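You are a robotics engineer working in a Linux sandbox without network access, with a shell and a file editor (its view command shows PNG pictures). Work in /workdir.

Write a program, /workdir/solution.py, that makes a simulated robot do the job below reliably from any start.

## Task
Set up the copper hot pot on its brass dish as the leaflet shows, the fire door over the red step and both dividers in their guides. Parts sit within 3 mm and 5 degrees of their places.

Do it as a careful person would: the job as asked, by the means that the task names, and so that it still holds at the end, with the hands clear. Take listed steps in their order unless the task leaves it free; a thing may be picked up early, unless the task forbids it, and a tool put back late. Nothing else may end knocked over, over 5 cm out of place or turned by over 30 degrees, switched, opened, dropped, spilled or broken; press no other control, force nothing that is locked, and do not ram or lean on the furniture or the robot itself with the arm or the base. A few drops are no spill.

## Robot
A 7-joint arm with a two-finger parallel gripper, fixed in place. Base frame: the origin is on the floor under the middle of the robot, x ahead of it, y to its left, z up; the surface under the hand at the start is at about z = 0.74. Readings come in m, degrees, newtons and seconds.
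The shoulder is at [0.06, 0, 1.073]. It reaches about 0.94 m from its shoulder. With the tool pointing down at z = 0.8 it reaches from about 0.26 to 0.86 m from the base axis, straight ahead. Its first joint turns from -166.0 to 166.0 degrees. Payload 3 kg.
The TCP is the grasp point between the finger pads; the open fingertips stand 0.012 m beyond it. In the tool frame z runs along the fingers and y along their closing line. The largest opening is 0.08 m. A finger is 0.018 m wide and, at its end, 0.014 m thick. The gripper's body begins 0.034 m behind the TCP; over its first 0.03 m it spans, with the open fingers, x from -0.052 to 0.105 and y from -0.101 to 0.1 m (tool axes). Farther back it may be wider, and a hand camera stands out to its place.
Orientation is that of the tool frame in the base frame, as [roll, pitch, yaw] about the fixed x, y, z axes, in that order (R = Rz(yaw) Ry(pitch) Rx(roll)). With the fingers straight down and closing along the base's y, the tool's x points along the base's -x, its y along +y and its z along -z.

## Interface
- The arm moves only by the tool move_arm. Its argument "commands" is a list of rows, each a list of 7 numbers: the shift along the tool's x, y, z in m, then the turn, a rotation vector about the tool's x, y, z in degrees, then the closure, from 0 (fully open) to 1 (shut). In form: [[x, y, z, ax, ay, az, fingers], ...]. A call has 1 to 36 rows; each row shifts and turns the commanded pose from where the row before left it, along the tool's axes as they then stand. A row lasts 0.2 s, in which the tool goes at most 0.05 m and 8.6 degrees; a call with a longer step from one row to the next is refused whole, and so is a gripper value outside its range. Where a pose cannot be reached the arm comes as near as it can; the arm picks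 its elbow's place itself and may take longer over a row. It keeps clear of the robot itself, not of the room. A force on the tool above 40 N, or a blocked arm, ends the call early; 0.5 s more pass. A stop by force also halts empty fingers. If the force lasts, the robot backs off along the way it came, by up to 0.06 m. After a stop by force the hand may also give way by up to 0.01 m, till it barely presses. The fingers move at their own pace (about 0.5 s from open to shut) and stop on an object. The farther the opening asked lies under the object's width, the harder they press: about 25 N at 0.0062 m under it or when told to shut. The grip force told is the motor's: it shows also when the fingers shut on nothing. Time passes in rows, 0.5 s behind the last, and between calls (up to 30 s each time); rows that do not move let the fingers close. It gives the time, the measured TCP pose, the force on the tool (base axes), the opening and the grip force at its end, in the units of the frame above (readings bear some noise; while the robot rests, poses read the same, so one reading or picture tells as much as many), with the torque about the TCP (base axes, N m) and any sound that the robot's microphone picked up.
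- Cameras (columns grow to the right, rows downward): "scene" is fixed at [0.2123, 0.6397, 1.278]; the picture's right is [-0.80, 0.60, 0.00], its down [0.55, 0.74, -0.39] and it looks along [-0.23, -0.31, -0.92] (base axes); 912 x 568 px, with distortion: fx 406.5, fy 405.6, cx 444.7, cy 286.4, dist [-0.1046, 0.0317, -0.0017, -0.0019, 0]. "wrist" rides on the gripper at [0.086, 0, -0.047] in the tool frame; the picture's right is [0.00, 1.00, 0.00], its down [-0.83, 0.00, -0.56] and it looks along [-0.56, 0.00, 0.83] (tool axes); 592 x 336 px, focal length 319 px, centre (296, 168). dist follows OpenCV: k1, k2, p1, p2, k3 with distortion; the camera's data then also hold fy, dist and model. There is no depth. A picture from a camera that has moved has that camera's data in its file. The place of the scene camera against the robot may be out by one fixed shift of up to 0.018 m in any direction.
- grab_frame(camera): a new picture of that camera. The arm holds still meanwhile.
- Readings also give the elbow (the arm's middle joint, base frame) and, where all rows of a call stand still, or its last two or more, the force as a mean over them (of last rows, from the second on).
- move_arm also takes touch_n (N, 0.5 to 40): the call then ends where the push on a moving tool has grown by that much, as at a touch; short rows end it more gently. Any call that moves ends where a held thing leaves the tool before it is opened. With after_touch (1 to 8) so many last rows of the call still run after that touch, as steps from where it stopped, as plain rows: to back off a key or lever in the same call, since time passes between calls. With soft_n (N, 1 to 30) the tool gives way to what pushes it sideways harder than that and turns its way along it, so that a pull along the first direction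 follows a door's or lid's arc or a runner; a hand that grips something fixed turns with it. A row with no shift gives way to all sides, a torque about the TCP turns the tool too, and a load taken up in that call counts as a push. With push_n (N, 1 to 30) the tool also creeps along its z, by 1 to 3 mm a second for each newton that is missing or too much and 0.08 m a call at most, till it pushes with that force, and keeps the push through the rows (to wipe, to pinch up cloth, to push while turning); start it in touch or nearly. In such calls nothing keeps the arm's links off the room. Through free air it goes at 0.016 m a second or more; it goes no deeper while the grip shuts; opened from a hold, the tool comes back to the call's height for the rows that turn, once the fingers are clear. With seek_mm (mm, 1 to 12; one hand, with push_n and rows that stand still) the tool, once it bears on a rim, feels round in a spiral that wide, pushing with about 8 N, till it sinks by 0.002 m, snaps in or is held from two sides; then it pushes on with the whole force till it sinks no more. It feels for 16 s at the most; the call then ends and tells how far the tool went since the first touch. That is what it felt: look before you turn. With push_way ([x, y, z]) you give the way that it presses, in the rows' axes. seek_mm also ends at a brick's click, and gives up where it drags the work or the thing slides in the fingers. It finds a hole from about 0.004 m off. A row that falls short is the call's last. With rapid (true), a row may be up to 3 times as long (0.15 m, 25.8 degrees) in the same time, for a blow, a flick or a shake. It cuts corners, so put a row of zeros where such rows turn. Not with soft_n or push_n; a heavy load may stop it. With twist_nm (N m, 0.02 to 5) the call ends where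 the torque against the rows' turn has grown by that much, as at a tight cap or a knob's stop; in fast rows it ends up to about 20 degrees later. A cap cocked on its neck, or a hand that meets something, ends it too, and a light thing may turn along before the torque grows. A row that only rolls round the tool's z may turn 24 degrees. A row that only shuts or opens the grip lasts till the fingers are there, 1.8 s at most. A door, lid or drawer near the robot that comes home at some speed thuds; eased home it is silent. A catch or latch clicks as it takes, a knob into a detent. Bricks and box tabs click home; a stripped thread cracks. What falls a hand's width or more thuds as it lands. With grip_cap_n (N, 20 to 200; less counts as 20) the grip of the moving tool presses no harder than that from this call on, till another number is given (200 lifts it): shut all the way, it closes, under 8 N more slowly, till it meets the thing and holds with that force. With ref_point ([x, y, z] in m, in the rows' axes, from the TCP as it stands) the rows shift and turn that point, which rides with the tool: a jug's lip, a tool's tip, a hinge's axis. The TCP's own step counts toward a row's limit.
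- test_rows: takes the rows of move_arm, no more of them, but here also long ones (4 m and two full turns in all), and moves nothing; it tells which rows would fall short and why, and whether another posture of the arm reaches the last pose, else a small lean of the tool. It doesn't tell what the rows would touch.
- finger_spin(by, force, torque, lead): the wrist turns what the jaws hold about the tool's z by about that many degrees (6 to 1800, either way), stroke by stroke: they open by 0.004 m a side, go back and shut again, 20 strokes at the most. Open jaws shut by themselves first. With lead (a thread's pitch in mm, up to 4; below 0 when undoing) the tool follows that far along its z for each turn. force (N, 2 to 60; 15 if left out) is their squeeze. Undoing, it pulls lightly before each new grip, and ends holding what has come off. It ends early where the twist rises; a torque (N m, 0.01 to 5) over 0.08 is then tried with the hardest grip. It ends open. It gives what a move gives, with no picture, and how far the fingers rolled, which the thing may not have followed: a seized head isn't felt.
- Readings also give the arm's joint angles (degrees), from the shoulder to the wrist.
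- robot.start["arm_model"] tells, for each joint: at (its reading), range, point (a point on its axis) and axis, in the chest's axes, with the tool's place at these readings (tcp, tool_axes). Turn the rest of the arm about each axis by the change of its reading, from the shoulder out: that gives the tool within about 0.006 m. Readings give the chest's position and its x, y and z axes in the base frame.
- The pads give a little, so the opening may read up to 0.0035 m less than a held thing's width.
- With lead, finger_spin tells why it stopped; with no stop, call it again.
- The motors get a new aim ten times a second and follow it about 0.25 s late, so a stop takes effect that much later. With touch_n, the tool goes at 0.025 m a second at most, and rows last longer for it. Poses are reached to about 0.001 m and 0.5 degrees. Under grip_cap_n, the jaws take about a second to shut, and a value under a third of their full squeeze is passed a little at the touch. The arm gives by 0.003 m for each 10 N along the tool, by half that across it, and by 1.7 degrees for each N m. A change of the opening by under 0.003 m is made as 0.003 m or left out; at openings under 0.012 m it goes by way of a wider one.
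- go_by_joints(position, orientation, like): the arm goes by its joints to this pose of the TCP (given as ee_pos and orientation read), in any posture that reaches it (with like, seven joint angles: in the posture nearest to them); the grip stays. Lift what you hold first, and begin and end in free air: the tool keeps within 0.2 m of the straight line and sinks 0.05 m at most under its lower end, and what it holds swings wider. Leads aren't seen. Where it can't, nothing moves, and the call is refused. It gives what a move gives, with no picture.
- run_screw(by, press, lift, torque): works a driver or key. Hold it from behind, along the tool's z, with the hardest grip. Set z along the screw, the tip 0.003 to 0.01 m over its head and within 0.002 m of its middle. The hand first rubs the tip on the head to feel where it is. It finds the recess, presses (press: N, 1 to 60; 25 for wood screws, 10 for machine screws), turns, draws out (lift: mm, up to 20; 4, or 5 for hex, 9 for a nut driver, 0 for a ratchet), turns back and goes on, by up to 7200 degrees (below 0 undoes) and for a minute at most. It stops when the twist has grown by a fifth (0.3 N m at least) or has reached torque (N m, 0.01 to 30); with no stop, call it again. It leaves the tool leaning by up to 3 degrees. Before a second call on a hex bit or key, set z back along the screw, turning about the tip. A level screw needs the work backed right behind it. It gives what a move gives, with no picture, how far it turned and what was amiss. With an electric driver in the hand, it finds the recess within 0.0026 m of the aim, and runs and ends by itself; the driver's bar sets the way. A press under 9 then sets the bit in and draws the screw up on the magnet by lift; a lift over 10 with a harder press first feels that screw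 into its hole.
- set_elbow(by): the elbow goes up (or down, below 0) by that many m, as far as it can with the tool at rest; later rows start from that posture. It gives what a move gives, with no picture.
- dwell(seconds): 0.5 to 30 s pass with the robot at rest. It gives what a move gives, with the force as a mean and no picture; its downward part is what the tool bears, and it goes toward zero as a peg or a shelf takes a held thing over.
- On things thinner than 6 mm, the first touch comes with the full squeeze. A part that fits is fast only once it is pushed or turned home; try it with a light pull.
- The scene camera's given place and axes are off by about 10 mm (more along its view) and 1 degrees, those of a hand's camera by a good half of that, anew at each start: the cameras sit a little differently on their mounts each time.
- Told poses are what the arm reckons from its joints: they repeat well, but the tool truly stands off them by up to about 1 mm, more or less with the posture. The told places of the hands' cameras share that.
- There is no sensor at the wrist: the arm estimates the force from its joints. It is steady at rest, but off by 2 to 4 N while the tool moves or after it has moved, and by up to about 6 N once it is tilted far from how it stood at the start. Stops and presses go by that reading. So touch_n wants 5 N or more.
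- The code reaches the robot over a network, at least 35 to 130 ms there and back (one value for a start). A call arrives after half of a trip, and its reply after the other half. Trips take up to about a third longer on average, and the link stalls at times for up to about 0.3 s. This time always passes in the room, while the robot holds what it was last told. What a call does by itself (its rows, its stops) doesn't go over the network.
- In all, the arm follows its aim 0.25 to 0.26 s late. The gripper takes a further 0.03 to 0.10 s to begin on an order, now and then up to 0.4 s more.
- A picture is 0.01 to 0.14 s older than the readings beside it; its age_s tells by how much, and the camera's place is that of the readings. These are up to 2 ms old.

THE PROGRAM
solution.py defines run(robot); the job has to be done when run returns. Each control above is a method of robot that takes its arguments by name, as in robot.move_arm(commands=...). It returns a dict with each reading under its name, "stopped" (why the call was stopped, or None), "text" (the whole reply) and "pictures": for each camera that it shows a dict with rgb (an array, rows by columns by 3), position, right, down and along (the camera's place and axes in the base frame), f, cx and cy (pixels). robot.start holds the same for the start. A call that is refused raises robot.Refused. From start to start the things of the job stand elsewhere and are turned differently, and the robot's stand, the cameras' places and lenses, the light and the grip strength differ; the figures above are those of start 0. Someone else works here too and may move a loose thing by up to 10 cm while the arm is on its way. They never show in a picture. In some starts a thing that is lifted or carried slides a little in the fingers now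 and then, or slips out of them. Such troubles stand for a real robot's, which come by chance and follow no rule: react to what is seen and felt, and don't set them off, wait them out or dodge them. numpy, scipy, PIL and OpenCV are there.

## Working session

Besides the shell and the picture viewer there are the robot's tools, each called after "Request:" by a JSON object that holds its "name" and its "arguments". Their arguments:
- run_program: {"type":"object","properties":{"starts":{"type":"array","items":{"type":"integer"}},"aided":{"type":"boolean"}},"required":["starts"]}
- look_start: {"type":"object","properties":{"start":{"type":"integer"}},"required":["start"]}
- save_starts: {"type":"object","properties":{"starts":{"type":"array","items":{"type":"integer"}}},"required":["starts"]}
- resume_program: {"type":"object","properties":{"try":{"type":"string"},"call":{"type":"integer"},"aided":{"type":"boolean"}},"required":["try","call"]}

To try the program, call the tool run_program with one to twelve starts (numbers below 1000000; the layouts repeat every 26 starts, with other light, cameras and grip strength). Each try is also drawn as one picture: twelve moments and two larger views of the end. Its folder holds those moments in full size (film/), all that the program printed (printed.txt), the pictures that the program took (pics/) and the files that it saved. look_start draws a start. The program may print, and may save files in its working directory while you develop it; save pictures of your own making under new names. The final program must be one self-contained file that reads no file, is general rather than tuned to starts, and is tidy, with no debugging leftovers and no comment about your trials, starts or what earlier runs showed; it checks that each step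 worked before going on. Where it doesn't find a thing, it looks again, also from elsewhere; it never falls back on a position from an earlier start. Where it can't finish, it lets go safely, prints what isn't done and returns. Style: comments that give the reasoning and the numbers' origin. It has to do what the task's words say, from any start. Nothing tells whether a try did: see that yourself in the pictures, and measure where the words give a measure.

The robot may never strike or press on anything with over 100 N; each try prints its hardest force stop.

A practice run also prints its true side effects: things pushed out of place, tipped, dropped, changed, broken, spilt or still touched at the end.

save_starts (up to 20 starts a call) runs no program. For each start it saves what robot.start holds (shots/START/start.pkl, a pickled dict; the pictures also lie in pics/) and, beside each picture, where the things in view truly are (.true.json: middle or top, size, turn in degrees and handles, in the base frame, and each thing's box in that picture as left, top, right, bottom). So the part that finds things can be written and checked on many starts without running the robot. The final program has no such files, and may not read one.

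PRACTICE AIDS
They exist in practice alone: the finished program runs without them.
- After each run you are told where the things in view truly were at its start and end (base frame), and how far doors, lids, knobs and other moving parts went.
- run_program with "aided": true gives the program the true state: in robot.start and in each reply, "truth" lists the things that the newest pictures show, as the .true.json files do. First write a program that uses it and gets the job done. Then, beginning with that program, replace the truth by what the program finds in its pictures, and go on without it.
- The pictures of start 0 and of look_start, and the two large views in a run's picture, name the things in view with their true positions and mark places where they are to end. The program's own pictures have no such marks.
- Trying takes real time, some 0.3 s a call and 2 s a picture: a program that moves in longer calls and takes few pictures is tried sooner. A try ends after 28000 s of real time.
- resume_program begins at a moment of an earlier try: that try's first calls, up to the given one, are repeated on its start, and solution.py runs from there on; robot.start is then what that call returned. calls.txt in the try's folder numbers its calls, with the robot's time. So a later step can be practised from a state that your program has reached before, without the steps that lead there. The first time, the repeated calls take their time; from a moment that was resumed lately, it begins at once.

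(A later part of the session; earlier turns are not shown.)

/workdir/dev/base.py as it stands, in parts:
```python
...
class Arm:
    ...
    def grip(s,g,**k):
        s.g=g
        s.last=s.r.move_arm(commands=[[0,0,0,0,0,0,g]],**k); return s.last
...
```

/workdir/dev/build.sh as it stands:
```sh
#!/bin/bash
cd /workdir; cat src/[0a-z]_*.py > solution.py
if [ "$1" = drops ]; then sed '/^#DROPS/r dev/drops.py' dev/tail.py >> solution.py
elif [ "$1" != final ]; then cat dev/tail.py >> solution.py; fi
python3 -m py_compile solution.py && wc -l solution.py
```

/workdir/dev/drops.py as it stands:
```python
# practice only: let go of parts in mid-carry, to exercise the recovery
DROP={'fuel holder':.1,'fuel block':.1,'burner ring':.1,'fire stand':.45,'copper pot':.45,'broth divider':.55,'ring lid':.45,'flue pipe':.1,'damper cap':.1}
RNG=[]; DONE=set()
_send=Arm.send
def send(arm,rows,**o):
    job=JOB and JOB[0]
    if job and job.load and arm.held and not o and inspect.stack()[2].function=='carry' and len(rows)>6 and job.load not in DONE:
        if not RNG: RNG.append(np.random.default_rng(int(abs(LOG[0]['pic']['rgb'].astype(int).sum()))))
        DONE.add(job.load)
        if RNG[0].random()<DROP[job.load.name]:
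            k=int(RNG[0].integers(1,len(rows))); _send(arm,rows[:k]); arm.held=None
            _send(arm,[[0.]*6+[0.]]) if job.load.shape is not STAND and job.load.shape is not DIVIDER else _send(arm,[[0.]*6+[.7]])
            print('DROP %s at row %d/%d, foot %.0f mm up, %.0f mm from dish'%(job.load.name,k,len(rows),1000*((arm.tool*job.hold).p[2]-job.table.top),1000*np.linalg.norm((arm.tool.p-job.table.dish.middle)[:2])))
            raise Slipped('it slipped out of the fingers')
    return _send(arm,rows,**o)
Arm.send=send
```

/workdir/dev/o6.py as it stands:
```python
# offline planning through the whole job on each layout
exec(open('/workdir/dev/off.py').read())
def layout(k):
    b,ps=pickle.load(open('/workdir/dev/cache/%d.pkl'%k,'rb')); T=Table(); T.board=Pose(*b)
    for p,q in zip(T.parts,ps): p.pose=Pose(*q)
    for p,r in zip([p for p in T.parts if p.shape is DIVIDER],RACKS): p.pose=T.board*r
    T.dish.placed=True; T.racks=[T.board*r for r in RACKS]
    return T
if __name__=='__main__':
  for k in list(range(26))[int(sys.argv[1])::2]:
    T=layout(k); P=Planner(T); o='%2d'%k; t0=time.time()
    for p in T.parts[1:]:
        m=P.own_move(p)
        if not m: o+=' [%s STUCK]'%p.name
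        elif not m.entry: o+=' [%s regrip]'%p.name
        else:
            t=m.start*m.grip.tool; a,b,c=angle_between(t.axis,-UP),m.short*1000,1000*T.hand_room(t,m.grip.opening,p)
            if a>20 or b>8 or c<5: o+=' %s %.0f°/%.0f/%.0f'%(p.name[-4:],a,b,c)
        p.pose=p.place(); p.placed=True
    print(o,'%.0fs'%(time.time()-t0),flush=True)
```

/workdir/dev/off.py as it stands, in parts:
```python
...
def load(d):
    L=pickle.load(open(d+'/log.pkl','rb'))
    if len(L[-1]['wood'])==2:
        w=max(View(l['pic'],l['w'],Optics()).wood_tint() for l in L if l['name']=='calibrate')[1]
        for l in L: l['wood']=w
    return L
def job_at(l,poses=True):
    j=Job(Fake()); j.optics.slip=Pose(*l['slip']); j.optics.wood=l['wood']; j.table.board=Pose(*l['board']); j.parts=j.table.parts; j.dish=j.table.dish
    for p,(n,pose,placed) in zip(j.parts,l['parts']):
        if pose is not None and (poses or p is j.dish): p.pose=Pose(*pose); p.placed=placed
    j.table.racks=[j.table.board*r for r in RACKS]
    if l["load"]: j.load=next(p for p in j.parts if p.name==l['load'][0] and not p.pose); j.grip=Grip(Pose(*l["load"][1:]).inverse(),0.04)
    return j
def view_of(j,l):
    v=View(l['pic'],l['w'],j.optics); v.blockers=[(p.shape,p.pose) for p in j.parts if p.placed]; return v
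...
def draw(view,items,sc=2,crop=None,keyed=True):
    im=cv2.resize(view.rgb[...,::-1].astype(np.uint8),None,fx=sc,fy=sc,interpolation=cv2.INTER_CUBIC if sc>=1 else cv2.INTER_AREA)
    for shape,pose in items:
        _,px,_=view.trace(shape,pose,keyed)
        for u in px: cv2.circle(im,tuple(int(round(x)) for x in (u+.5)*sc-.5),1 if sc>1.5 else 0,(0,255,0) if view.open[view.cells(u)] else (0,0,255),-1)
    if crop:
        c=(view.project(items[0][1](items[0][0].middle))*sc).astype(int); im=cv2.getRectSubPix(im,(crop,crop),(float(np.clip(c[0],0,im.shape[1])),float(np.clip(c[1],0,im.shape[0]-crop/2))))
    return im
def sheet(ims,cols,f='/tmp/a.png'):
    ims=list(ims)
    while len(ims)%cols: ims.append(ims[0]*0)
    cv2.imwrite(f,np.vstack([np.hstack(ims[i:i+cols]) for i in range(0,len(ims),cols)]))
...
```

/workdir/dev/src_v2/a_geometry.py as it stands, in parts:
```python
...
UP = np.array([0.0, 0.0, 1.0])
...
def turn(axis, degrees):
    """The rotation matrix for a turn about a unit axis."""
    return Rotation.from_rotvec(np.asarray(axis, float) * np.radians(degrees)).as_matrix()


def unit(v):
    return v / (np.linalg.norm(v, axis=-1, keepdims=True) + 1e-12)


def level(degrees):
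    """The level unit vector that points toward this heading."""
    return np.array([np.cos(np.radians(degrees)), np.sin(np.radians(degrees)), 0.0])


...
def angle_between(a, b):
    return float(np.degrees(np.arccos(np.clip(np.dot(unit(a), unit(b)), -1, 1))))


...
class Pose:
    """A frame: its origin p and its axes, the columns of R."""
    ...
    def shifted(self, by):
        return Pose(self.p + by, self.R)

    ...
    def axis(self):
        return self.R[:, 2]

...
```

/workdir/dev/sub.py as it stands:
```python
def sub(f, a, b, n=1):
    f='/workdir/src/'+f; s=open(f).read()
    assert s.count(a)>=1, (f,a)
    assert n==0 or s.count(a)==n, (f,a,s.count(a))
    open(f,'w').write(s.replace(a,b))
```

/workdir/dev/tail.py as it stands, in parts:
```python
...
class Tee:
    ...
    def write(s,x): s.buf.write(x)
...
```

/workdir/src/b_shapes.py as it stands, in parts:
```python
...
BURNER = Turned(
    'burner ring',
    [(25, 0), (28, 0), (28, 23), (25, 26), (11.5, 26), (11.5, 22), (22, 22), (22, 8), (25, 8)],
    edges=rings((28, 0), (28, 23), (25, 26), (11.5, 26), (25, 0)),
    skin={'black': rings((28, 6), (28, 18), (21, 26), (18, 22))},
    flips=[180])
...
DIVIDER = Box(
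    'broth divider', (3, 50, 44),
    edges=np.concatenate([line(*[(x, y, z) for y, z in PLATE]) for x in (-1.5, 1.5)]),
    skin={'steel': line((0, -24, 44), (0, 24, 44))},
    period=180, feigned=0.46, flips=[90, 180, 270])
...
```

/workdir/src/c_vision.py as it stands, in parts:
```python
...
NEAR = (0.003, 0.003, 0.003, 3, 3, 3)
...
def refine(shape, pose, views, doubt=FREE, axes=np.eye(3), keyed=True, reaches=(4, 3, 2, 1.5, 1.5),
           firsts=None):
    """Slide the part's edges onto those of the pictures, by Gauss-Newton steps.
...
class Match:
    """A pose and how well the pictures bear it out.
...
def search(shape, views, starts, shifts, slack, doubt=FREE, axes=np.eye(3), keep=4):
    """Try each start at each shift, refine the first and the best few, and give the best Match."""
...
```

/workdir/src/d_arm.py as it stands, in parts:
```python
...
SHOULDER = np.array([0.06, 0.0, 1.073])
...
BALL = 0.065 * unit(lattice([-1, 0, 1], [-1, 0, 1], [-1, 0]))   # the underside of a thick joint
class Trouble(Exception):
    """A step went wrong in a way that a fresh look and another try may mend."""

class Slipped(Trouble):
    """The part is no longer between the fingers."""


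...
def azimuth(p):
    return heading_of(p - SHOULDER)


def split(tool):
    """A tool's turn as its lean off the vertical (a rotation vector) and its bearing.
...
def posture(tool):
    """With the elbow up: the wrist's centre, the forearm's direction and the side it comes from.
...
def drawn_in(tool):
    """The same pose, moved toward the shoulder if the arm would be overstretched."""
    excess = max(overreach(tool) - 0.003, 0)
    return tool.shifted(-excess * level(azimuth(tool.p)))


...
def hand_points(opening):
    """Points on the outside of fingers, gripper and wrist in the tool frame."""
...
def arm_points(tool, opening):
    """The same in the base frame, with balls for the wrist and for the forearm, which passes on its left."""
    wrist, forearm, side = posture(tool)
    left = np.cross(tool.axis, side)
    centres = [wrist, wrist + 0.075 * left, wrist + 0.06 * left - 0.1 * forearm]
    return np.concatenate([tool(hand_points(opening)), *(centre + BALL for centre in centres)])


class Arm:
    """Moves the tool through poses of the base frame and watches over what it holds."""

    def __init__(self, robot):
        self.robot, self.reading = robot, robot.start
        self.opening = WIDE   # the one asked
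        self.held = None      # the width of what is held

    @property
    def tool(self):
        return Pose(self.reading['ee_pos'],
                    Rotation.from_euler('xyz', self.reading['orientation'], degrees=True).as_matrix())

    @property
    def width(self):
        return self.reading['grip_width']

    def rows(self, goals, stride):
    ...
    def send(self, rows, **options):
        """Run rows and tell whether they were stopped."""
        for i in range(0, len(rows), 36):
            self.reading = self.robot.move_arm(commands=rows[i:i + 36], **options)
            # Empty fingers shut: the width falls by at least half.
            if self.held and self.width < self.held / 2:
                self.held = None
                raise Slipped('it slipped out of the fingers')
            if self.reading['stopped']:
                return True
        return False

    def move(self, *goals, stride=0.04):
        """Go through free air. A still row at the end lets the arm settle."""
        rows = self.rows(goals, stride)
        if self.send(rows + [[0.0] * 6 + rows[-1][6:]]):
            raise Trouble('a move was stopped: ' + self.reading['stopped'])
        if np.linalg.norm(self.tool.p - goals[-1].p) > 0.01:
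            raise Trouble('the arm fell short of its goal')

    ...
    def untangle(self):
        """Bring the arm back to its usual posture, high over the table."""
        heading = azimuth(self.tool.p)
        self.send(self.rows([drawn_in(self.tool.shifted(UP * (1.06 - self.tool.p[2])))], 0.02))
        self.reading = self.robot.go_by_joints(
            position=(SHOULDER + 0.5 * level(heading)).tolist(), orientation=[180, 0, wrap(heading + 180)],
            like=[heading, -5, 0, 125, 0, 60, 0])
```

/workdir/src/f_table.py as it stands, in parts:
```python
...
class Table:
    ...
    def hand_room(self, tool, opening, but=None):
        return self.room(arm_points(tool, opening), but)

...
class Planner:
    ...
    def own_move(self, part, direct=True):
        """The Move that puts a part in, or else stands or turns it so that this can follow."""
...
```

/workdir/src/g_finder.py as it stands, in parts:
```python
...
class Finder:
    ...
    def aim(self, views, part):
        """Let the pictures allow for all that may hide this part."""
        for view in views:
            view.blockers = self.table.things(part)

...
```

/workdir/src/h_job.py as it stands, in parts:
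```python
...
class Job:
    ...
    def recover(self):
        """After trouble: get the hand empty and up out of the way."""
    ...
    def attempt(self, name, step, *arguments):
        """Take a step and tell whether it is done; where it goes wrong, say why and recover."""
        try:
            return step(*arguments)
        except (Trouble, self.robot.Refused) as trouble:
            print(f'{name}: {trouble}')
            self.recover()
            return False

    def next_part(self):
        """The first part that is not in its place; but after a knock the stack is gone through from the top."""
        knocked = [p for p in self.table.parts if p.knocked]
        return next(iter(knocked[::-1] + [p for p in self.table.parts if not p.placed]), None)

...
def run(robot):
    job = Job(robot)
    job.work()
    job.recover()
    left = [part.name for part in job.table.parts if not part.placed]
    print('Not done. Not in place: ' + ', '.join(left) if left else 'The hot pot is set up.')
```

```bash
cd /workdir; cat > /tmp/t.py <<'EOF'
exec(open('/workdir/dev/off.py').read())
M=pickle.load(open(sorted(glob.glob('/workdir/shots/*/start.pkl'))[0],'rb'))['arm_model']
def fk(q):
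    T=Pose(); pts=[]
    for a,a0,p,ax in zip(q,M['at'],M['point'],M['axis']):
        p=np.array(p); pts.append(T(p)); R=turn(unit(np.array(ax)),a-a0); T=T*Pose(p-R@p,R)
    return np.array(pts)+[0,0,1.073], T*Pose(M['tcp'],np.array(M['tool_axes']).T)
def off(q):
    pts,t=fk(q); return (pts[3]-SHOULDER)@level(azimuth(pts[5])+90)
E=pickle.load(open('/workdir/runs/027_start206/events.pkl','rb'))
print([(e[0],int(1000*off(e[6]))) for e in E if 340<e[0]<410])
for d in sorted(glob.glob('/workdir/runs/02[067]_start*')):
    E=pickle.load(open(d+'/events.pkl','rb'))
    o=np.array([off(e[6]) for e in E])*1000
    print(d[-4:],np.percentile(o,[0,10,50,90,100]))
EOF
python3 /tmp/t.py
```

```text
[(342, -42), (344, -8), (346, -25), (348, -12), (350, -39), (352, -5), (354, -5), (356, -1), (357, -18), (358, -18), (359, -22), (360, -59), (361, -55), (362, -55), (363, -55), (364, -46), (365, -50), (367, -8), (369, 70), (371, 67), (372, -11), (374, -3), (376, -30), (378, 10), (380, 97), (382, 97), (383, 3), (385, 9), (387, -15), (389, 27), (391, 121), (393, 124), (394, 16), (396, 21), (398, 2), (400, 42), (402, 138), (403, 141), (404, -2), (406, 40), (408, 130), (409, 133)]
t201 [-125.7 -122.9  -47.6  -15.9   43.2]
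t202 [-111.6  -48.8  -31.9  -11.    50.7]
t203 [-168.1  -86.2  -33.7   75.1  152.8]
t204 [-79.  -61.1 -24.1  36.9 110.5]
1001 [-127.3  -81.5  -55.7  -26.6    2. ]
1002 [-120.5  -68.8  -41.2  -12.9   30.5]
1003 [-99.9 -65.1 -35.7  -8.   20.9]
1004 [-105.9  -63.9  -38.5   -5.    39.9]
1005 [-75.6 -69.4 -49.6 -21.7  31.7]
1006 [-97.4 -69.4 -35.1 -19.4  97.8]
t205 [-66.1 -46.4 -26.3  -7.8  26.4]
t206 [-61.4 -18.8   8.4  58.7 146.6]
t207 [-115.2  -97.6  -54.    37.6  159.6]
t208 [-85.5 -68.6 -28.2  62.7 130.2]
```

```bash
cd /workdir; python3 - <<'EOF'
s=open('/tmp/t.py').read().split("E=pickle")[0]
open('/workdir/dev/fk.py','w').write(s)
EOF
cat > /tmp/t.py <<'EOF'
exec(open('/workdir/dev/fk.py').read())
R=[]
for d in sorted(glob.glob('/workdir/runs/02[067]_start*')):
    for e in pickle.load(open(d+'/events.pkl','rb')):
        pts,t=fk(e[6]); w,f,s=posture(t)
        real=unit(pts[5]-pts[6]-t.axis*((pts[5]-pts[6])@t.axis))
        left=np.cross(t.axis,s)
        a=np.degrees(np.arctan2(real@left,real@s))
        back=unit(-UP+t.axis*t.axis[2]) # downward direction square to the axis
        R.append((t.axis@level(azimuth(t.p)+90),t.axis@level(azimuth(t.p)),a,angle_between(f,t.axis),e[6][4],t.p[2]))
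R=np.array(R)
for lo,hi in ((-1,-.5),(-.5,-.3),(-.3,-.1),(-.1,.1),(.1,.3),(.3,.5),(.5,1)):
    m=(R[:,0]>lo)&(R[:,0]<=hi)
    if m.any(): print(lo,hi,m.sum(),'side err',np.percentile(R[m,2],[0,5,50,95,100]),'j5',np.percentile(R[m,4],[0,50,100]))
for lo,hi in ((0,20),(20,30),(30,45),(45,60),(60,180)):
    m=(R[:,3]>lo)&(R[:,3]<=hi)
    if m.any(): print('bend',lo,hi,m.sum(),'side err',np.percentile(R[m,2],[0,5,50,95,100]))
EOF
python3 /tmp/t.py
```

```text
-1 -0.5 36 side err [21.4 21.9 67.1 75.2 77. ] j5 [-76.9  -1.5  13.4]
-0.5 -0.3 10 side err [11.1 11.1 19.6 28.4 28.5] j5 [-41.7 -39.5 -37.9]
-0.3 -0.1 72 side err [ -4.2  -3.5  15.6  47.  111.3] j5 [-121.1  -31.2   -1. ]
-0.1 0.1 2372 side err [-93.9 -25.   -8.5  10.2 140.6] j5 [-131.2  -14.9   52.2]
0.1 0.3 56 side err [-164.7 -161.9  -47.1  136.4  142.2] j5 [-112.7  -18.1   77.7]
0.3 0.5 21 side err [-125.7 -125.7  -76.2  -21.3  -21.2] j5 [-22.5 -10.7  35.9]
0.5 1 5 side err [-29.2 -28.8 -26.7 -26.3 -26.3] j5 [21.2 21.9 25.9]
bend 0 20 2035 side err [-164.7  -28.9   -9.6   15.2  140.6]
bend 20 30 433 side err [-125.7  -15.5   -5.7   12.9  142.2]
bend 30 45 85 side err [-34.8 -30.9  -2.5  73.8  77. ]
bend 45 60 14 side err [-21.6 -21.6  34.1  46.9  47.3]
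bend 60 180 5 side err [-29.2 -28.8 -26.7 -26.3 -26.3]
```

```bash
cd /workdir; cat > /tmp/t.py <<'EOF'
exec(open('/workdir/dev/fk.py').read())
E=pickle.load(open('/workdir/runs/026_start1002/events.pkl','rb'))
for e in E[10:130:10]:
    pts,t=fk(e[6]); w,f,s=posture(t)
    print(np.array(e[6]),'tcp err',(t.p-e[2])*1000,'r %.2f z %.2f lean %.0f bend %.0f'%(np.hypot(*(t.p-SHOULDER)[:2]),t.p[2],angle_between(t.axis,-UP),angle_between(f,t.axis)),(w-pts[5])*1000)
EOF
python3 /tmp/t.py
```

```text
[ 46.9  21.4  16.2 125.8 -10.4  33.9  80.3] tcp err [    0.3    -0.6 -1073.6] r 0.56 z -0.21 lean 0 bend 11 [  -10.5     4.5 -1073.1]
[ 23.5  44.3  22.5  95.8 -22.   44.4  -7.6] tcp err [    0.4    -1.  -1073.5] r 0.68 z -0.25 lean 0 bend 16 [  -16.1    13.9 -1073. ]
[  68.    26.6   -8.3  133.1 -119.3    3.9   90.7] tcp err [    0.3    -0.3 -1073.1] r 0.47 z -0.30 lean 24 bend 15 [  -12.2    41.2 -1064.6]
[ 31.8  12.7  13.2 137.9  -5.7  30.   59.6] tcp err [   -0.1     0.2 -1073.1] r 0.50 z -0.21 lean 0 bend 9 [   -4.8     4.4 -1073.1]
[ 26.1  42.1  19.6  96.  -18.4  45.2 -10.2] tcp err [    0.2    -0.  -1072.6] r 0.68 z -0.24 lean 0 bend 16 [  -12.7    11.2 -1073.1]
[ 25.8  37.   23.4 104.  -20.1  42.9 -15.2] tcp err [   -0.2    -0.5 -1073.5] r 0.65 z -0.23 lean 0 bend 15 [  -16.5    12.3 -1073. ]
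[ 41.1  49.   28.2  80.  -24.9  57.2 -13.4] tcp err [   -0.8     0.2 -1073.5] r 0.73 z -0.20 lean 0 bend 19 [  -18.6     7.5 -1073. ]
[30.2 20.9 19.2 99.3 -7.4 61.2 61.7] tcp err [   -0.      0.3 -1072.6] r 0.65 z -0.05 lean 0 bend 19 [   -6.2     5.4 -1073.1]
[  -2.6   42.4   50.1  108.3  -42.7   49.9 -158.5] tcp err [   -0.     -0.3 -1073.2] r 0.62 z -0.21 lean 0 bend 14 [  -32.9    21.9 -1073.2]
[ -0.9  37.3  13.2 112.1 -16.7  31.7 -21.1] tcp err [    0.4     0.1 -1072.5] r 0.61 z -0.29 lean 1 bend 12 [   -4.2    11.6 -1073.3]
[36.4 37.1 11.6 82.1 -7.9 61.8 59.4] tcp err [    0.1    -0.1 -1073.1] r 0.72 z -0.11 lean 0 bend 21 [   -4.8     4.4 -1073.1]
[ 21.1  35.   26.4  95.6 -18.3  53.8 -11.2] tcp err [   -0.4     0.6 -1073.2] r 0.68 z -0.15 lean 0 bend 18 [  -12.8    11.2 -1073.1]
```

```bash
cd /workdir; sed -i "s/T\*Pose(M\['tcp'\],np.array(M\['tool_axes'\]).T)/(T*Pose(M['tcp'],np.array(M['tool_axes']).T)).shifted(1.073*UP)/" dev/fk.py; cat > /tmp/t.py <<'EOF'
exec(open('/workdir/dev/fk.py').read())
R=[]
for d in sorted(glob.glob('/workdir/runs/02[067]_start*')):
    for e in pickle.load(open(d+'/events.pkl','rb')):
        pts,t=fk(e[6]); w,f,s=posture(t)
        real=unit(pts[5]-pts[6]-t.axis*((pts[5]-pts[6])@t.axis))
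        left=np.cross(t.axis,s)
        a=np.degrees(np.arctan2(real@left,real@s))
        R.append((t.axis@level(azimuth(t.p)+90),t.axis@level(azimuth(t.p)),a,angle_between(f,t.axis),e[6][4],t.p[2]))
R=np.array(R)
for lo,hi in ((-1,-.5),(-.5,-.3),(-.3,-.1),(-.1,.1),(.1,.3),(.3,.5),(.5,1)):
    m=(R[:,0]>lo)&(R[:,0]<=hi)
    if m.any(): print(lo,hi,m.sum(),'side err',np.percentile(R[m,2],[0,5,50,95,100]),'j5',np.percentile(R[m,4],[0,50,100]))
for lo,hi in ((0,20),(20,30),(30,45),(45,60),(60,180)):
    m=(R[:,3]>lo)&(R[:,3]<=hi)
    if m.any(): print('bend',lo,hi,m.sum(),'side err',np.percentile(R[m,2],[0,5,50,95,100]))
EOF
python3 /tmp/t.py
```

```text
-1 -0.5 36 side err [-3.5 -3.  28.5 36.  37.7] j5 [-76.9  -1.5  13.4]
-0.5 -0.3 10 side err [-7.  -7.  -5.3 -3.5 -3.5] j5 [-41.7 -39.5 -37.9]
-0.3 -0.1 72 side err [-54.9 -51.3  -9.5   1.5   3.4] j5 [-121.1  -31.2   -1. ]
-0.1 0.1 2372 side err [-92.9 -23.1  -8.5   8.   32. ] j5 [-131.2  -14.9   52.2]
0.1 0.3 56 side err [-157.2 -153.9  -17.4   24.5   40. ] j5 [-112.7  -18.1   77.7]
0.3 0.5 21 side err [-49.4 -49.3 -12.4  -3.5  -3.1] j5 [-22.5 -10.7  35.9]
0.5 1 5 side err [-4.7 -4.7 -4.4 -2.  -2. ] j5 [21.2 21.9 25.9]
bend 0 20 144 side err [-157.2 -141.6  -17.8    7.6   40. ]
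bend 20 30 363 side err [-49.4 -29.4 -12.7  -0.4   8. ]
bend 30 45 798 side err [-31.6 -24.2  -9.3  21.8  37.7]
bend 45 60 732 side err [-25.4 -16.6  -8.    9.6  34.8]
bend 60 180 535 side err [-16.2 -12.6  -5.9   7.   24.2]
```

```bash
cd /workdir; python3 - <<'EOF'
exec(open('/workdir/dev/sub.py').read())
sub('d_arm.py','''    """The same in the base frame, with balls for the wrist and for the forearm, which passes on its left."""
    wrist, forearm, side = posture(tool)
    left = np.cross(tool.axis, side)
    centres = [wrist, wrist + 0.075 * left, wrist + 0.06 * left - 0.1 * forearm]
    return np.concatenate([tool(hand_points(opening)), *(centre + BALL for centre in centres)])''','''    """The same in the base frame, with balls for the wrist and for the forearm, which passes on its left.

    The arm picks its elbow's place itself, so they may be swung some 30 degrees round the tool.
    """
    wrist, forearm, side = posture(tool)
    left = np.cross(tool.axis, side)
    centres = np.array([wrist, wrist + 0.075 * left, wrist + 0.06 * left - 0.1 * forearm]) - tool.p
    centres = tool.p + np.concatenate([centres @ turn(tool.axis, a).T for a in (-20, 35)])
    return np.concatenate([tool(hand_points(opening)), (centres[:, None] + BALL).reshape(-1, 3)])''')
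EOF
cat > /tmp/t.py <<'EOF'
exec(open('/workdir/dev/off.py').read())
L=load('/workdir/runs/027_start206')
for i in (105,):
    j=job_at(L[i]); v=view_of(j,L[i]); part=j.parts[9]
    t=v.tool.shifted(.045*v.tool.axis); w,f,s=posture(t)
    print('wrist',w*1000,'room',1000*j.table.hand_room(t,.057,part),1000*j.table.hand_room(v.tool,.057,part))
    m=j.planner.own_move(part); t=m.start*m.grip.tool; print(t.axis,m.goal.tilt)
EOF
python3 /tmp/t.py; (timeout 500 python3 dev/o6.py 0 > /tmp/o1 2>&1 &  timeout 500 python3 dev/o6.py 1 > /tmp/o2 2>&1; wait); cat /tmp/o1 /tmp/o2 | tr '\n' '|'
```

```text
wrist [644.6 123.7 963.2] room 3.096125 -0.99922496
[ 0.2 -0.3 -0.9] 12.0000000005265
 0  lid 25°/0/21 2s| 2 lder 0°/0/1 2s| 4 3s| 6  lid 24°/0/28 2s| 8  lid 40°/0/7 5s|10 [fuel block regrip] 12s|12 3s|14 3s|16 lder 1°/0/3 2s|18  lid 32°/0/27 4s|20 4s|22 2s|24  lid 26°/0/26 pipe 0°/0/5 4s| 1 3s| 3 ider 0°/0/5 4s| 5  lid 32°/0/27 3s| 7 lder 26°/0/8 ider 0°/0/2 3s| 9 5s|11 3s|13 ider 8°/11/4  lid 40°/0/12 5s|15 4s|17 4s|19 pipe 0°/0/4 3s|21 pipe 24°/0/22 2s|23 4s|25 4s|
```

```bash
cd /workdir; python3 - <<'EOF'
exec(open('/workdir/dev/sub.py').read())
sub('d_arm.py','''class Slipped(Trouble):
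    """The part is no longer between the fingers."""
''','''class Bumped(Trouble):
    """The arm has run into something."""
''')
sub('d_arm.py',"raise Slipped('it slipped","raise Trouble('it slipped")
sub('d_arm.py',"raise Trouble('a move was stopped: '","raise Bumped('a move was stopped: '")
sub('d_arm.py','''    @property
    def tangled(self):''','''    def rise(self):
        """Go straight up, to 0.08 m over the finished hot pot."""
        self.send(self.rows([drawn_in(Pose([*self.tool.p[:2], 1.08], self.tool.R))], 0.02))

    @property
    def tangled(self):''')
sub('d_arm.py','''        self.send(self.rows([drawn_in(self.tool.shifted(UP * (1.06 - self.tool.p[2])))], 0.02))
''','''        self.rise()
''')
sub('h_job.py','''            print(f'{name}: {trouble}')
''','''            print(f'{name}: {trouble}')
            if isinstance(trouble, Bumped) and self.table.parts[1].placed:
                self.next_part().knocked = True
''')
sub('h_job.py','''    job.recover()
    left''','''    with contextlib.suppress(robot.Refused):
        job.arm.rise()
    left''')
EOF
sed -i 's/raise Slipped/raise Trouble/' dev/drops.py; dev/build.sh
```

```text
2004 solution.py
```

Request:
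{"name": "run_program", "arguments": {"starts": [1007,1008,1009,1010,1011,1012,1013,1014]}}

```text
start 1007: the program ran to its end; ended at 549 s after 226 calls; force stops 0; side effects: none; picture: runs/028_start1007/film.png
truly, at the start (base frame, m): fuel holder middle [0.104, 0.663, 0.763], turned -50.0 degrees; fuel block middle [0.246, 0.544, 0.766], turned 137.0 degrees; burner ring middle [0.301, 0.511, 0.765], turned -127.0 degrees; fire stand middle [-0.004, 0.756, 0.778], turned -150.0 degrees; copper pot middle [0.262, 0.786, 0.803], turned -45.0 degrees; broth divider middle [0.461, 0.331, 0.774], turned -45.0 degrees; broth divider middle [0.518, 0.274, 0.774], turned -45.0 degrees; ring lid middle [0.677, 0.448, 0.77], turned -44.0 degrees; flue pipe middle [0.489, 0.47, 0.783], turned -13.0 degrees; damper cap middle [0.265, 0.427, 0.759], turned -169.0 degrees; bamboo board middle [0.38, 0.575, 0.752], turned -45.0 degrees
truly, at the end (base frame, m): copper pot middle [0.412, 0.606, 0.862], turned -46.0 degrees; ring lid middle [0.412, 0.606, 0.887], turned -15.0 degrees; flue pipe middle [0.411, 0.606, 0.934], turned -29.0 degrees; damper cap middle [0.412, 0.606, 0.973], turned -148.0 degrees; brass dish middle [0.412, 0.607, 0.76], turned -45.0 degrees; bamboo board middle [0.38, 0.575, 0.752], turned -45.0 degrees; hot pot leaflet middle [0.531, 0.948, 0.873], turned -26.0 degrees
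fuel block: it is no longer where it was
seek fuel block, call 44 pic 17
move damper cap from tilt 32 to seat tilt 0: width 16 part lean 8 world lean 24/8 room 12.5 short 0, call 207
The hot pot is set up.
cpu 77 s, 64 pictures

start 1008: the program ran to its end; ended at 725 s after 310 calls; force stops 0; side effects: none; picture: runs/028_start1008/film.png
truly, at the start (base frame, m): fuel holder middle [0.214, 0.532, 0.763], turned 50.0 degrees; fuel block middle [0.279, 0.506, 0.766], turned -45.0 degrees; burner ring middle [0.337, 0.448, 0.765], turned -45.0 degrees; fire stand middle [0.127, 0.634, 0.783], turned 175.0 degrees; copper pot middle [0.32, 0.726, 0.803], turned -52.0 degrees; broth divider middle [0.532, 0.26, 0.774], turned -45.0 degrees; broth divider middle [0.588, 0.204, 0.774], turned -45.0 degrees; ring lid middle [0.712, 0.387, 0.77], turned -9.0 degrees; flue pipe middle [0.464, 0.356, 0.783], turned -125.0 degrees; damper cap middle [0.383, 0.346, 0.766], turned -136.0 degrees
truly, at the end (base frame, m): copper pot middle [0.482, 0.536, 0.862], turned -45.0 degrees; ring lid middle [0.482, 0.537, 0.887], turned 23.0 degrees; flue pipe middle [0.482, 0.537, 0.934], turned -109.0 degrees; damper cap middle [0.482, 0.538, 0.973], turned -119.0 degrees; bamboo board middle [0.45, 0.504, 0.752], turned -45.0 degrees; hot pot leaflet middle [0.548, 0.876, 0.873], turned -50.0 degrees
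fuel block: it has been moved
fuel holder: things round it have changed
seek fuel block, call 27 pic 13
burner ring: it has been moved
fuel block: things round it have changed
seek burner ring, call 57 pic 23
burner ring: it has been moved
fuel block: things round it have changed
seek burner ring, call 68 pic 28
burner ring: it has been moved
fuel block: things round it have changed
seek burner ring, call 98 pic 38
broth divider: it has been moved
broth divider: things round it have changed
seek broth divider, call 167 pic 58
broth divider: it has been moved
seek broth divider, call 171 pic 60
broth divider: it has been moved
broth divider: things round it have changed
seek broth divider, call 180 pic 64
broth divider: it has been moved
broth divider: things round it have changed
seek broth divider, call 211 pic 74
   [call 246 t=569] STOP stopped in row 4: the held thing left the tool; the commanded pose is  at [0.7102, 0.4275, 0.8466]
ring lid: it slipped out of the fingers
seek ring lid, call 247 pic 84
The hot pot is set up.
cpu 125 s, 101 pictures

start 1009: the program ran to its end; ended at 831 s after 315 calls; force stops 0; side effects: none; picture: runs/028_start1009/film.png
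truly, at the start (base frame, m): fuel holder middle [0.124, 0.511, 0.763], turned 170.0 degrees; fuel block middle [0.131, 0.415, 0.754], turned -39.0 degrees; burner ring middle [0.216, 0.451, 0.765], turned -17.0 degrees; fire stand middle [-0.021, 0.647, 0.783], turned -59.0 degrees; copper pot middle [0.17, 0.723, 0.803], turned 141.0 degrees; broth divider middle [0.39, 0.26, 0.774], turned -45.0 degrees; broth divider middle [0.447, 0.204, 0.774], turned -45.0 degrees; ring lid middle [0.528, 0.425, 0.77], turned 55.0 degrees; flue pipe middle [0.283, 0.399, 0.783], turned 68.0 degrees; damper cap middle [0.374, 0.174, 0.759], turned -36.0 degrees; bamboo board middle [0.309, 0.504, 0.752], turned -45.0 degrees; brass dish middle [0.341, 0.536, 0.76], turned -45.0 degrees
truly, at the end (base frame, m): copper pot middle [0.341, 0.537, 0.862], turned 136.0 degrees; ring lid middle [0.341, 0.537, 0.887], turned 102.0 degrees; flue pipe middle [0.341, 0.537, 0.934], turned 74.0 degrees; damper cap middle [0.341, 0.537, 0.973], turned 23.0 degrees; bamboo board middle [0.309, 0.504, 0.752], turned -45.0 degrees; hot pot leaflet middle [0.449, 0.888, 0.873], turned -40.0 degrees
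   [call 84 t=199] STOP stopped in row 4: the held thing left the tool; the commanded pose is  at [0.2675, 0.4854, 0.821]
burner ring: it slipped out of the fingers
seek burner ring, call 85 pic 22
check_stack: dish moved [0. 0. 0.] 0.0
copper pot: it is no longer where it was
seek copper pot, call 156 pic 48
broth divider: it has been moved
broth divider: things round it have changed
seek broth divider, call 186 pic 58
broth divider: it has been moved
broth divider: things round it have changed
seek broth divider, call 195 pic 62
broth divider: it has been moved
broth divider: things round it have changed
seek broth divider, call 230 pic 74
The hot pot is set up.
cpu 188 s, 96 pictures

start 1010: the program ran to its end; ended at 584 s after 244 calls; force stops 0; side effects: none; picture: runs/028_start1010/film.png
truly, at the start (base frame, m): fuel holder middle [0.375, 0.301, 0.763], turned -74.0 degrees; fuel block middle [0.289, 0.315, 0.754], turned 114.0 degrees; burner ring middle [0.479, 0.235, 0.765], turned -45.0 degrees; fire stand middle [0.234, 0.474, 0.78], turned 149.0 degrees; copper pot middle [0.448, 0.526, 0.803], turned -41.0 degrees; broth divider middle [0.673, 0.048, 0.774], turned -45.0 degrees; broth divider middle [0.73, -0.008, 0.774], turned -45.0 degrees; ring lid middle [0.832, 0.148, 0.77], turned -150.0 degrees; flue pipe middle [0.586, 0.069, 0.783], turned -56.0 degrees; damper cap middle [0.585, 0.166, 0.766], turned 116.0 degrees; bamboo board middle [0.592, 0.292, 0.752], turned -45.0 degrees; brass dish middle [0.624, 0.324, 0.76], turned -45.0 degrees
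truly, at the end (base frame, m): fire stand middle [0.623, 0.324, 0.788], turned -42.0 degrees; copper pot middle [0.622, 0.325, 0.862], turned -44.0 degrees; ring lid middle [0.621, 0.325, 0.887], turned -131.0 degrees; flue pipe middle [0.623, 0.325, 0.934], turned -44.0 degrees; damper cap middle [0.624, 0.324, 0.973], turned 115.0 degrees; brass dish middle [0.624, 0.324, 0.76], turned -45.0 degrees; bamboo board middle [0.592, 0.292, 0.752], turned -45.0 degrees; hot pot leaflet middle [0.693, 0.628, 0.873], turned -43.0 degrees
fuel holder: it is no longer where it was
seek fuel holder, call 25 pic 12
   [call 59 t=137] STOP stopped in row 7: the held thing left the tool; the commanded pose is  at [0.398, 0.3569, 0.8174]
fuel block: it slipped out of the fingers
seek fuel block, call 60 pic 22
The hot pot is set up.
cpu 80 s, 69 pictures

start 1011: the program ran to its end; ended at 516 s after 212 calls; force stops 0; side effects: none; picture: runs/028_start1011/film.png
truly, at the start (base frame, m): fuel holder middle [0.112, 0.505, 0.763], turned 0.0 degrees; fuel block middle [0.19, 0.505, 0.766], turned 0.0 degrees; burner ring middle [0.29, 0.535, 0.765], turned 90.0 degrees; fire stand middle [-0.008, 0.488, 0.783], turned -57.0 degrees; copper pot middle [0.08, 0.691, 0.803], turned 0.0 degrees; broth divider middle [0.542, 0.51, 0.774], turned 0.0 degrees; broth divider middle [0.622, 0.51, 0.774], turned 0.0 degrees; ring lid middle [0.583, 0.65, 0.77], turned -87.0 degrees; flue pipe middle [0.428, 0.48, 0.783], turned -10.0 degrees; damper cap middle [0.257, 0.438, 0.757], turned -176.0 degrees; bamboo board middle [0.312, 0.625, 0.752], turned 0.0 degrees; brass dish middle [0.312, 0.67, 0.76], turned 0.0 degrees
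truly, at the end (base frame, m): fire stand middle [0.313, 0.671, 0.788], turned -1.0 degrees; copper pot middle [0.312, 0.67, 0.862], turned -1.0 degrees; ring lid middle [0.313, 0.67, 0.887], turned -73.0 degrees; flue pipe middle [0.312, 0.671, 0.934], turned 6.0 degrees; damper cap middle [0.312, 0.671, 0.973], turned -160.0 degrees; brass dish middle [0.312, 0.67, 0.76], turned 0.0 degrees; bamboo board middle [0.312, 0.625, 0.752], turned 0.0 degrees; hot pot leaflet middle [0.089, 0.966, 0.873], turned -12.0 degrees
The hot pot is set up.
cpu 73 s, 59 pictures

start 1012: the program ran to its end; ended at 543 s after 234 calls; force stops 0; side effects: none; picture: runs/028_start1012/film.png
truly, at the start (base frame, m): fuel holder middle [0.366, 0.349, 0.763], turned -45.0 degrees; fuel block middle [0.421, 0.293, 0.766], turned -45.0 degrees; burner ring middle [0.474, 0.253, 0.765], turned 38.0 degrees; fire stand middle [0.298, 0.433, 0.783], turned -45.0 degrees; copper pot middle [0.414, 0.572, 0.803], turned -51.0 degrees; broth divider middle [0.673, 0.048, 0.774], turned -45.0 degrees; broth divider middle [0.73, -0.008, 0.774], turned -45.0 degrees; ring lid middle [0.902, 0.157, 0.769], turned -45.0 degrees; flue pipe middle [0.686, 0.181, 0.783], turned 3.0 degrees; damper cap middle [0.537, 0.186, 0.766], turned -86.0 degrees
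truly, at the end (base frame, m): fire stand middle [0.625, 0.324, 0.788], turned -45.0 degrees; copper pot middle [0.624, 0.325, 0.862], turned -45.0 degrees; ring lid middle [0.623, 0.324, 0.887], turned -4.0 degrees; flue pipe middle [0.623, 0.325, 0.934], turned -73.0 degrees; damper cap middle [0.623, 0.324, 0.973], turned -68.0 degrees; brass dish middle [0.624, 0.324, 0.76], turned -45.0 degrees; bamboo board middle [0.592, 0.292, 0.752], turned -45.0 degrees; hot pot leaflet middle [0.674, 0.669, 0.873], turned -39.0 degrees
damper cap: it is no longer where it was
seek damper cap, call 210 pic 58
The hot pot is set up.
cpu 76 s, 65 pictures

start 1013: the program ran to its end; ended at 519 s after 214 calls; force stops 0; side effects: none; picture: runs/028_start1013/film.png
truly, at the start (base frame, m): fuel holder middle [0.083, 0.561, 0.763], turned -45.0 degrees; fuel block middle [0.138, 0.506, 0.766], turned -45.0 degrees; burner ring middle [0.196, 0.448, 0.765], turned -45.0 degrees; fire stand middle [-0.008, 0.638, 0.783], turned -138.0 degrees; copper pot middle [0.131, 0.757, 0.803], turned 131.0 degrees; broth divider middle [0.39, 0.26, 0.774], turned -45.0 degrees; broth divider middle [0.447, 0.204, 0.774], turned -45.0 degrees; ring lid middle [0.527, 0.359, 0.77], turned -30.0 degrees; flue pipe middle [0.359, 0.309, 0.783], turned -114.0 degrees; damper cap middle [0.423, 0.126, 0.759], turned 55.0 degrees
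truly, at the end (base frame, m): copper pot middle [0.341, 0.536, 0.862], turned 136.0 degrees; ring lid middle [0.341, 0.536, 0.887], turned -15.0 degrees; flue pipe middle [0.341, 0.536, 0.934], turned -98.0 degrees; damper cap middle [0.34, 0.537, 0.973], turned 85.0 degrees; brass dish middle [0.341, 0.536, 0.76], turned -45.0 degrees; bamboo board middle [0.309, 0.504, 0.752], turned -45.0 degrees
move damper cap from tilt 32 to seat tilt 0: width 16 part lean 16 world lean 16/16 room 15.0 short 0, call 198
The hot pot is set up.
cpu 76 s, 60 pictures

start 1014: the program ran to its end; ended at 768 s after 317 calls; force stops 0; side effects: none; picture: runs/028_start1014/film.png
truly, at the start (base frame, m): fuel holder middle [0.058, 0.593, 0.763], turned 41.0 degrees; fuel block middle [0.319, 0.485, 0.759], turned -55.0 degrees; burner ring middle [0.183, 0.566, 0.765], turned 167.0 degrees; fire stand middle [-0.133, 0.564, 0.783], turned -100.0 degrees; copper pot middle [-0.02, 0.741, 0.803], turned 0.0 degrees; broth divider middle [0.442, 0.56, 0.774], turned 0.0 degrees; broth divider middle [0.522, 0.56, 0.774], turned 0.0 degrees; ring lid middle [0.461, 0.761, 0.77], turned -119.0 degrees; flue pipe middle [0.352, 0.555, 0.783], turned 0.0 degrees; damper cap middle [0.275, 0.581, 0.766], turned -154.0 degrees; bamboo board middle [0.212, 0.675, 0.752], turned 0.0 degrees
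truly, at the end (base frame, m): copper pot middle [0.214, 0.72, 0.862], turned 0.0 degrees; ring lid middle [0.214, 0.72, 0.887], turned -101.0 degrees; flue pipe middle [0.213, 0.721, 0.934], turned 108.0 degrees; damper cap middle [0.212, 0.721, 0.973], turned -169.0 degrees; brass dish middle [0.212, 0.72, 0.76], turned 0.0 degrees; bamboo board middle [0.212, 0.675, 0.752], turned 0.0 degrees
   [call 29 t=76] STOP stopped in row 7: the held thing left the tool; the commanded pose is  at [0.1582, 0.6757, 0.8145]
fuel holder: it slipped out of the fingers
seek fuel holder, call 30 pic 12
check_stack: dish moved [0. 0. 0.] 0.0
   [call 226 t=546] STOP stopped in row 5: the held thing left the tool; the commanded pose is  at [0.3188, 0.596, 0.9011]
flue pipe: it slipped out of the fingers
seek flue pipe, call 227 pic 61
move flue pipe from tilt 92 to board tilt 91: width 39 part lean 88 world lean 16/3 room 0.9 short 0, call 235
   [call 243 t=591] STOP stopped in row 1: the held thing left the tool; the commanded pose is  at [0.4793, 0.6593, 0.8125]
flue pipe: it slipped out of the fingers
seek flue pipe, call 244 pic 66
move flue pipe from tilt 92 to board tilt 12: width 39 part lean 64 world lean 31/52 room 1.5 short 0, call 252
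   [call 258 t=627] STOP stopped in row 5: the held thing left the tool; the commanded pose is  at [0.4693, 0.6567, 0.8112]
flue pipe: it slipped out of the fingers
seek flue pipe, call 259 pic 71
move flue pipe from tilt 92 to board tilt 0: width 39 part lean 64 world lean 31/64 room 1.8 short 0, call 267
The hot pot is set up.
cpu 113 s, 86 pictures
```

```bash
cd /workdir; cat > dev/seats.py <<'EOF'
import sys,glob,re
for d in sorted(glob.glob('/workdir/runs/%s_start*'%sys.argv[1])):
    T=open(d+'/full.txt').read().split('\n'); o=[]
    for i,l in enumerate(T):
        if l.startswith(('   off place','NOT SEATED')):
            name=T[i-1][12:25].strip(); v=[float(x) for x in re.findall(r'-?\d+\.\d*',l.split(']')[0])]
            yaw=re.search(r'yaw (-?[\d.]+)',T[i-1])
            o.append('%s%s %.1f%s'%('!' if l[0]=='N' else '',name.split()[1][:3],(v[0]**2+v[1]**2+v[2]**2)**.5,'/%.0f'%((float(yaw.group(1))+22.5)%45-22.5) if yaw else ''))
    print(d[-4:],' '.join(o))
EOF
python3 dev/seats.py 028; cat > dev/lids.py <<'EOF'
import sys,glob,pickle,cv2,numpy as np
ims=[]
for d in sorted(glob.glob('/workdir/runs/%s_start*'%sys.argv[1])):
    L=pickle.load(open(d+'/log.pkl','rb'))
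    for name in ('fire stand','broth divider'):
        c=[l for l in L if l['part']==name and l['name']=='locate']
        if not c: ims.append(np.zeros((168,296,3),np.uint8)); continue
        im=cv2.resize(c[-1]['pic']['rgb'][...,::-1],None,fx=.5,fy=.5,interpolation=cv2.INTER_AREA).copy(); cv2.putText(im,d[-4:],(3,14),0,.5,(0,0,255)); ims.append(im)
while len(ims)%4: ims.append(ims[0]*0)
cv2.imwrite('/tmp/a.png',np.vstack([np.hstack(ims[i:i+4]) for i in range(0,len(ims),4)]))
EOF
python3 dev/lids.py 028
```

```text
1007 hol 1.2 blo 1.7 rin 0.9 sta 1.2/-0 pot 1.0/-1 div 0.2/-0 div 1.3/-1 lid 0.2 pip 0.8 cap 0.5
1008 hol 1.6 blo 1.9 rin 0.7 sta 2.2/0 pot 1.0/0 div 1.0/0 div 0.8/-0 lid 0.5 pip 0.4 cap 0.7
1009 hol 1.0 blo 2.2 blo 2.2 hol 0.5 rin 0.4 sta 0.3/1 pot 0.9/1 div 0.9/2 div 0.3/2 lid 1.0 pip 0.7 cap 0.7
1010 hol 0.4 blo 1.8 rin 0.2 sta 1.3/2 pot 1.0/2 div 0.6/2 div 0.8/2 lid 2.4 pip 0.1 cap 0.3
1011 hol 0.9 blo 1.5 rin 0.5 sta 0.9/1 pot 0.8/0 div 0.6/0 div 1.3/0 lid 1.8 pip 0.6 cap 1.1
1012 hol 0.7 blo 1.0 rin 0.2 sta 0.6/0 pot 0.5/0 div 0.9/0 div 0.7/0 lid 0.7 pip 0.9 cap 0.3
1013 hol 0.9 blo 2.2 rin 0.3 sta 0.8/1 pot 0.1/1 div 0.9/0 div 0.8/0 lid 0.5 pip 0.3 cap 1.4
1014 hol 0.7 blo 1.0 rin 0.6 sta 1.0/0 pot 0.6/0 div 0.6/-0 div 0.2/0 lid 1.1 pip 0.5 cap 0.9
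```

View /tmp/a.png

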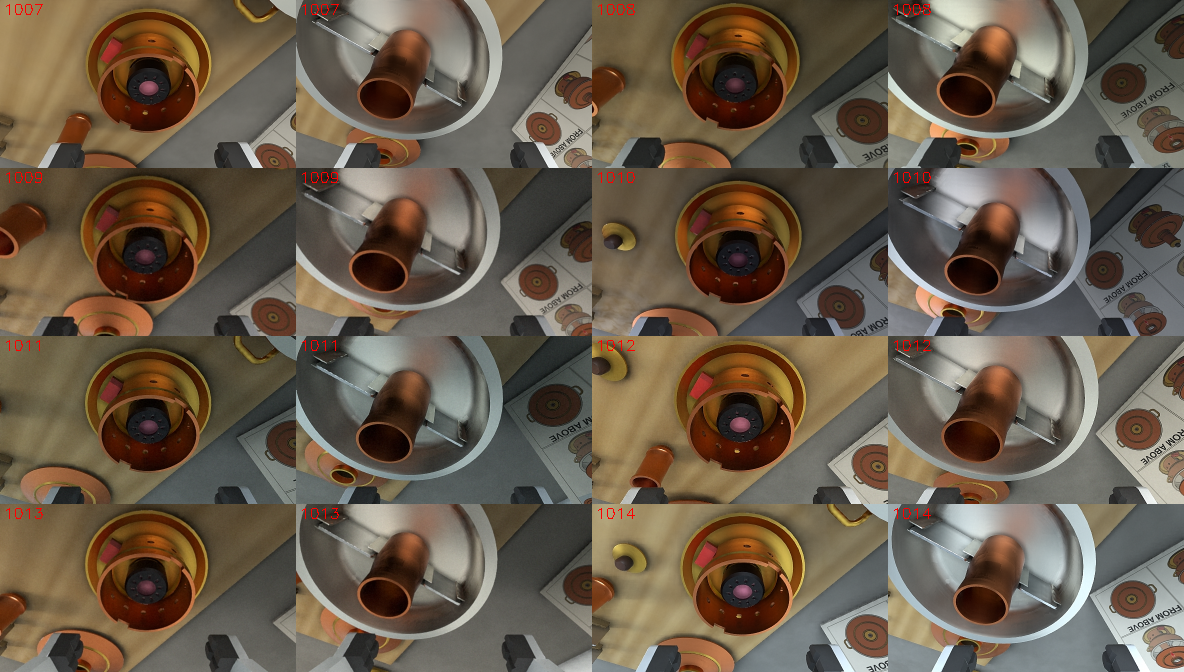

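```bash
cd /workdir; grep -E "moved|^seek|   seek|^==" runs/028_start1008/full.txt | cut -c1-110 | sed -n '2,44p' | grep -v "^==" ; grep -E "   seek|moved" runs/028_start1009/full.txt | cut -c1-110; cat > /tmp/t.py <<'EOF'
exec(open('/workdir/dev/off.py').read())
ims=[]
for d,groups in (('028_start1008',[(21,22),(26,27),(36,37),(56,57),(62,63)]),('028_start1009',[(56,57),(60,61),(72,73)])):
    L=load('/workdir/runs/'+d)
    for g in groups:
        j=job_at(L[g[-1]]); vs=[view_of(j,L[i]) for i in g]
        for p in j.parts:
            if p.pose and not p.placed and p.shape in (BURNER,DIVIDER):
                j.finder.aim(vs,p); s=Match(p.shape,p.pose,vs)
                if s.count>=60 and s.seen>=.3:
                    m=Match(p.shape,refine(p.shape,p.pose,vs,NEAR,reaches=(6,4,2,1.5)),vs); m=max(s,m,key=lambda m:m.score)
                    if m.edges<(.55 if m.colour<.35 else .3):
                        print(d,g,L[g[-1]]['name'],p.name,'n %d seen %.2f e %.2f c %.2f'%(s.count,s.seen,m.edges,m.colour))
                        v=max(vs,key=lambda v:Match(p.shape,p.pose,[v]).count); ims.append(draw(v,[(p.shape,p.pose)],2,260))
sheet(ims,4)
EOF
python3 /tmp/t.py
```

```text
fuel block: it has been moved
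seek fuel block, call 27 pic 13
   seek     fuel block    at [281.  505.7 765. ] tilt 0.8
burner ring: it has been moved
seek burner ring, call 57 pic 23
   seek     burner ring   at [339.5 447.5 763.5] tilt 1.5
burner ring: it has been moved
seek burner ring, call 68 pic 28
   seek     burner ring   at [338.3 448.3 761. ] tilt 0.5
burner ring: it has been moved
seek burner ring, call 98 pic 38
   seek     burner ring   at [339.8 447.2 762.6] tilt 0.6
broth divider: it has been moved
seek broth divider, call 167 pic 58
broth divider: it has been moved
   seek     broth divider at [533.3 260.4 772.3] tilt 1.2 yaw -44.4/None
seek broth divider, call 171 pic 60
   seek     broth divider at [590.8 201.8 774.1] tilt 3.9 yaw -45.6/None
broth divider: it has been moved
seek broth divider, call 180 pic 64
   seek     broth divider at [533.4 260.9 772.8] tilt 1.2 yaw -45.1/None
broth divider: it has been moved
seek broth divider, call 211 pic 74
   seek     broth divider at [533.3 259.7 771.8] tilt 0.6 yaw -44.8/None
   seek     burner ring   at [225.3 457.1 764.4] tilt 0.4
check_stack: dish moved [0. 0. 0.] 0.0
   seek     copper pot    at [117.2 681.1 802.3] tilt 0.2 yaw -38.1/None
broth divider: it has been moved
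   seek     broth divider at [322.  185.8 767.5] tilt 19.8 yaw -136.4/None
broth divider: it has been moved
   seek     broth divider at [454.7 205.  767.4] tilt 95.3 yaw -34.2/None
broth divider: it has been moved
   seek     broth divider at [447.6 204.1 772.3] tilt 1.6 yaw -45.1/None
028_start1008 (62, 63) locate broth divider n 128 seen 0.78 e 0.43 c 0.30
028_start1009 (60, 61) locate broth divider n 167 seen 0.90 e 0.14 c 0.50
```

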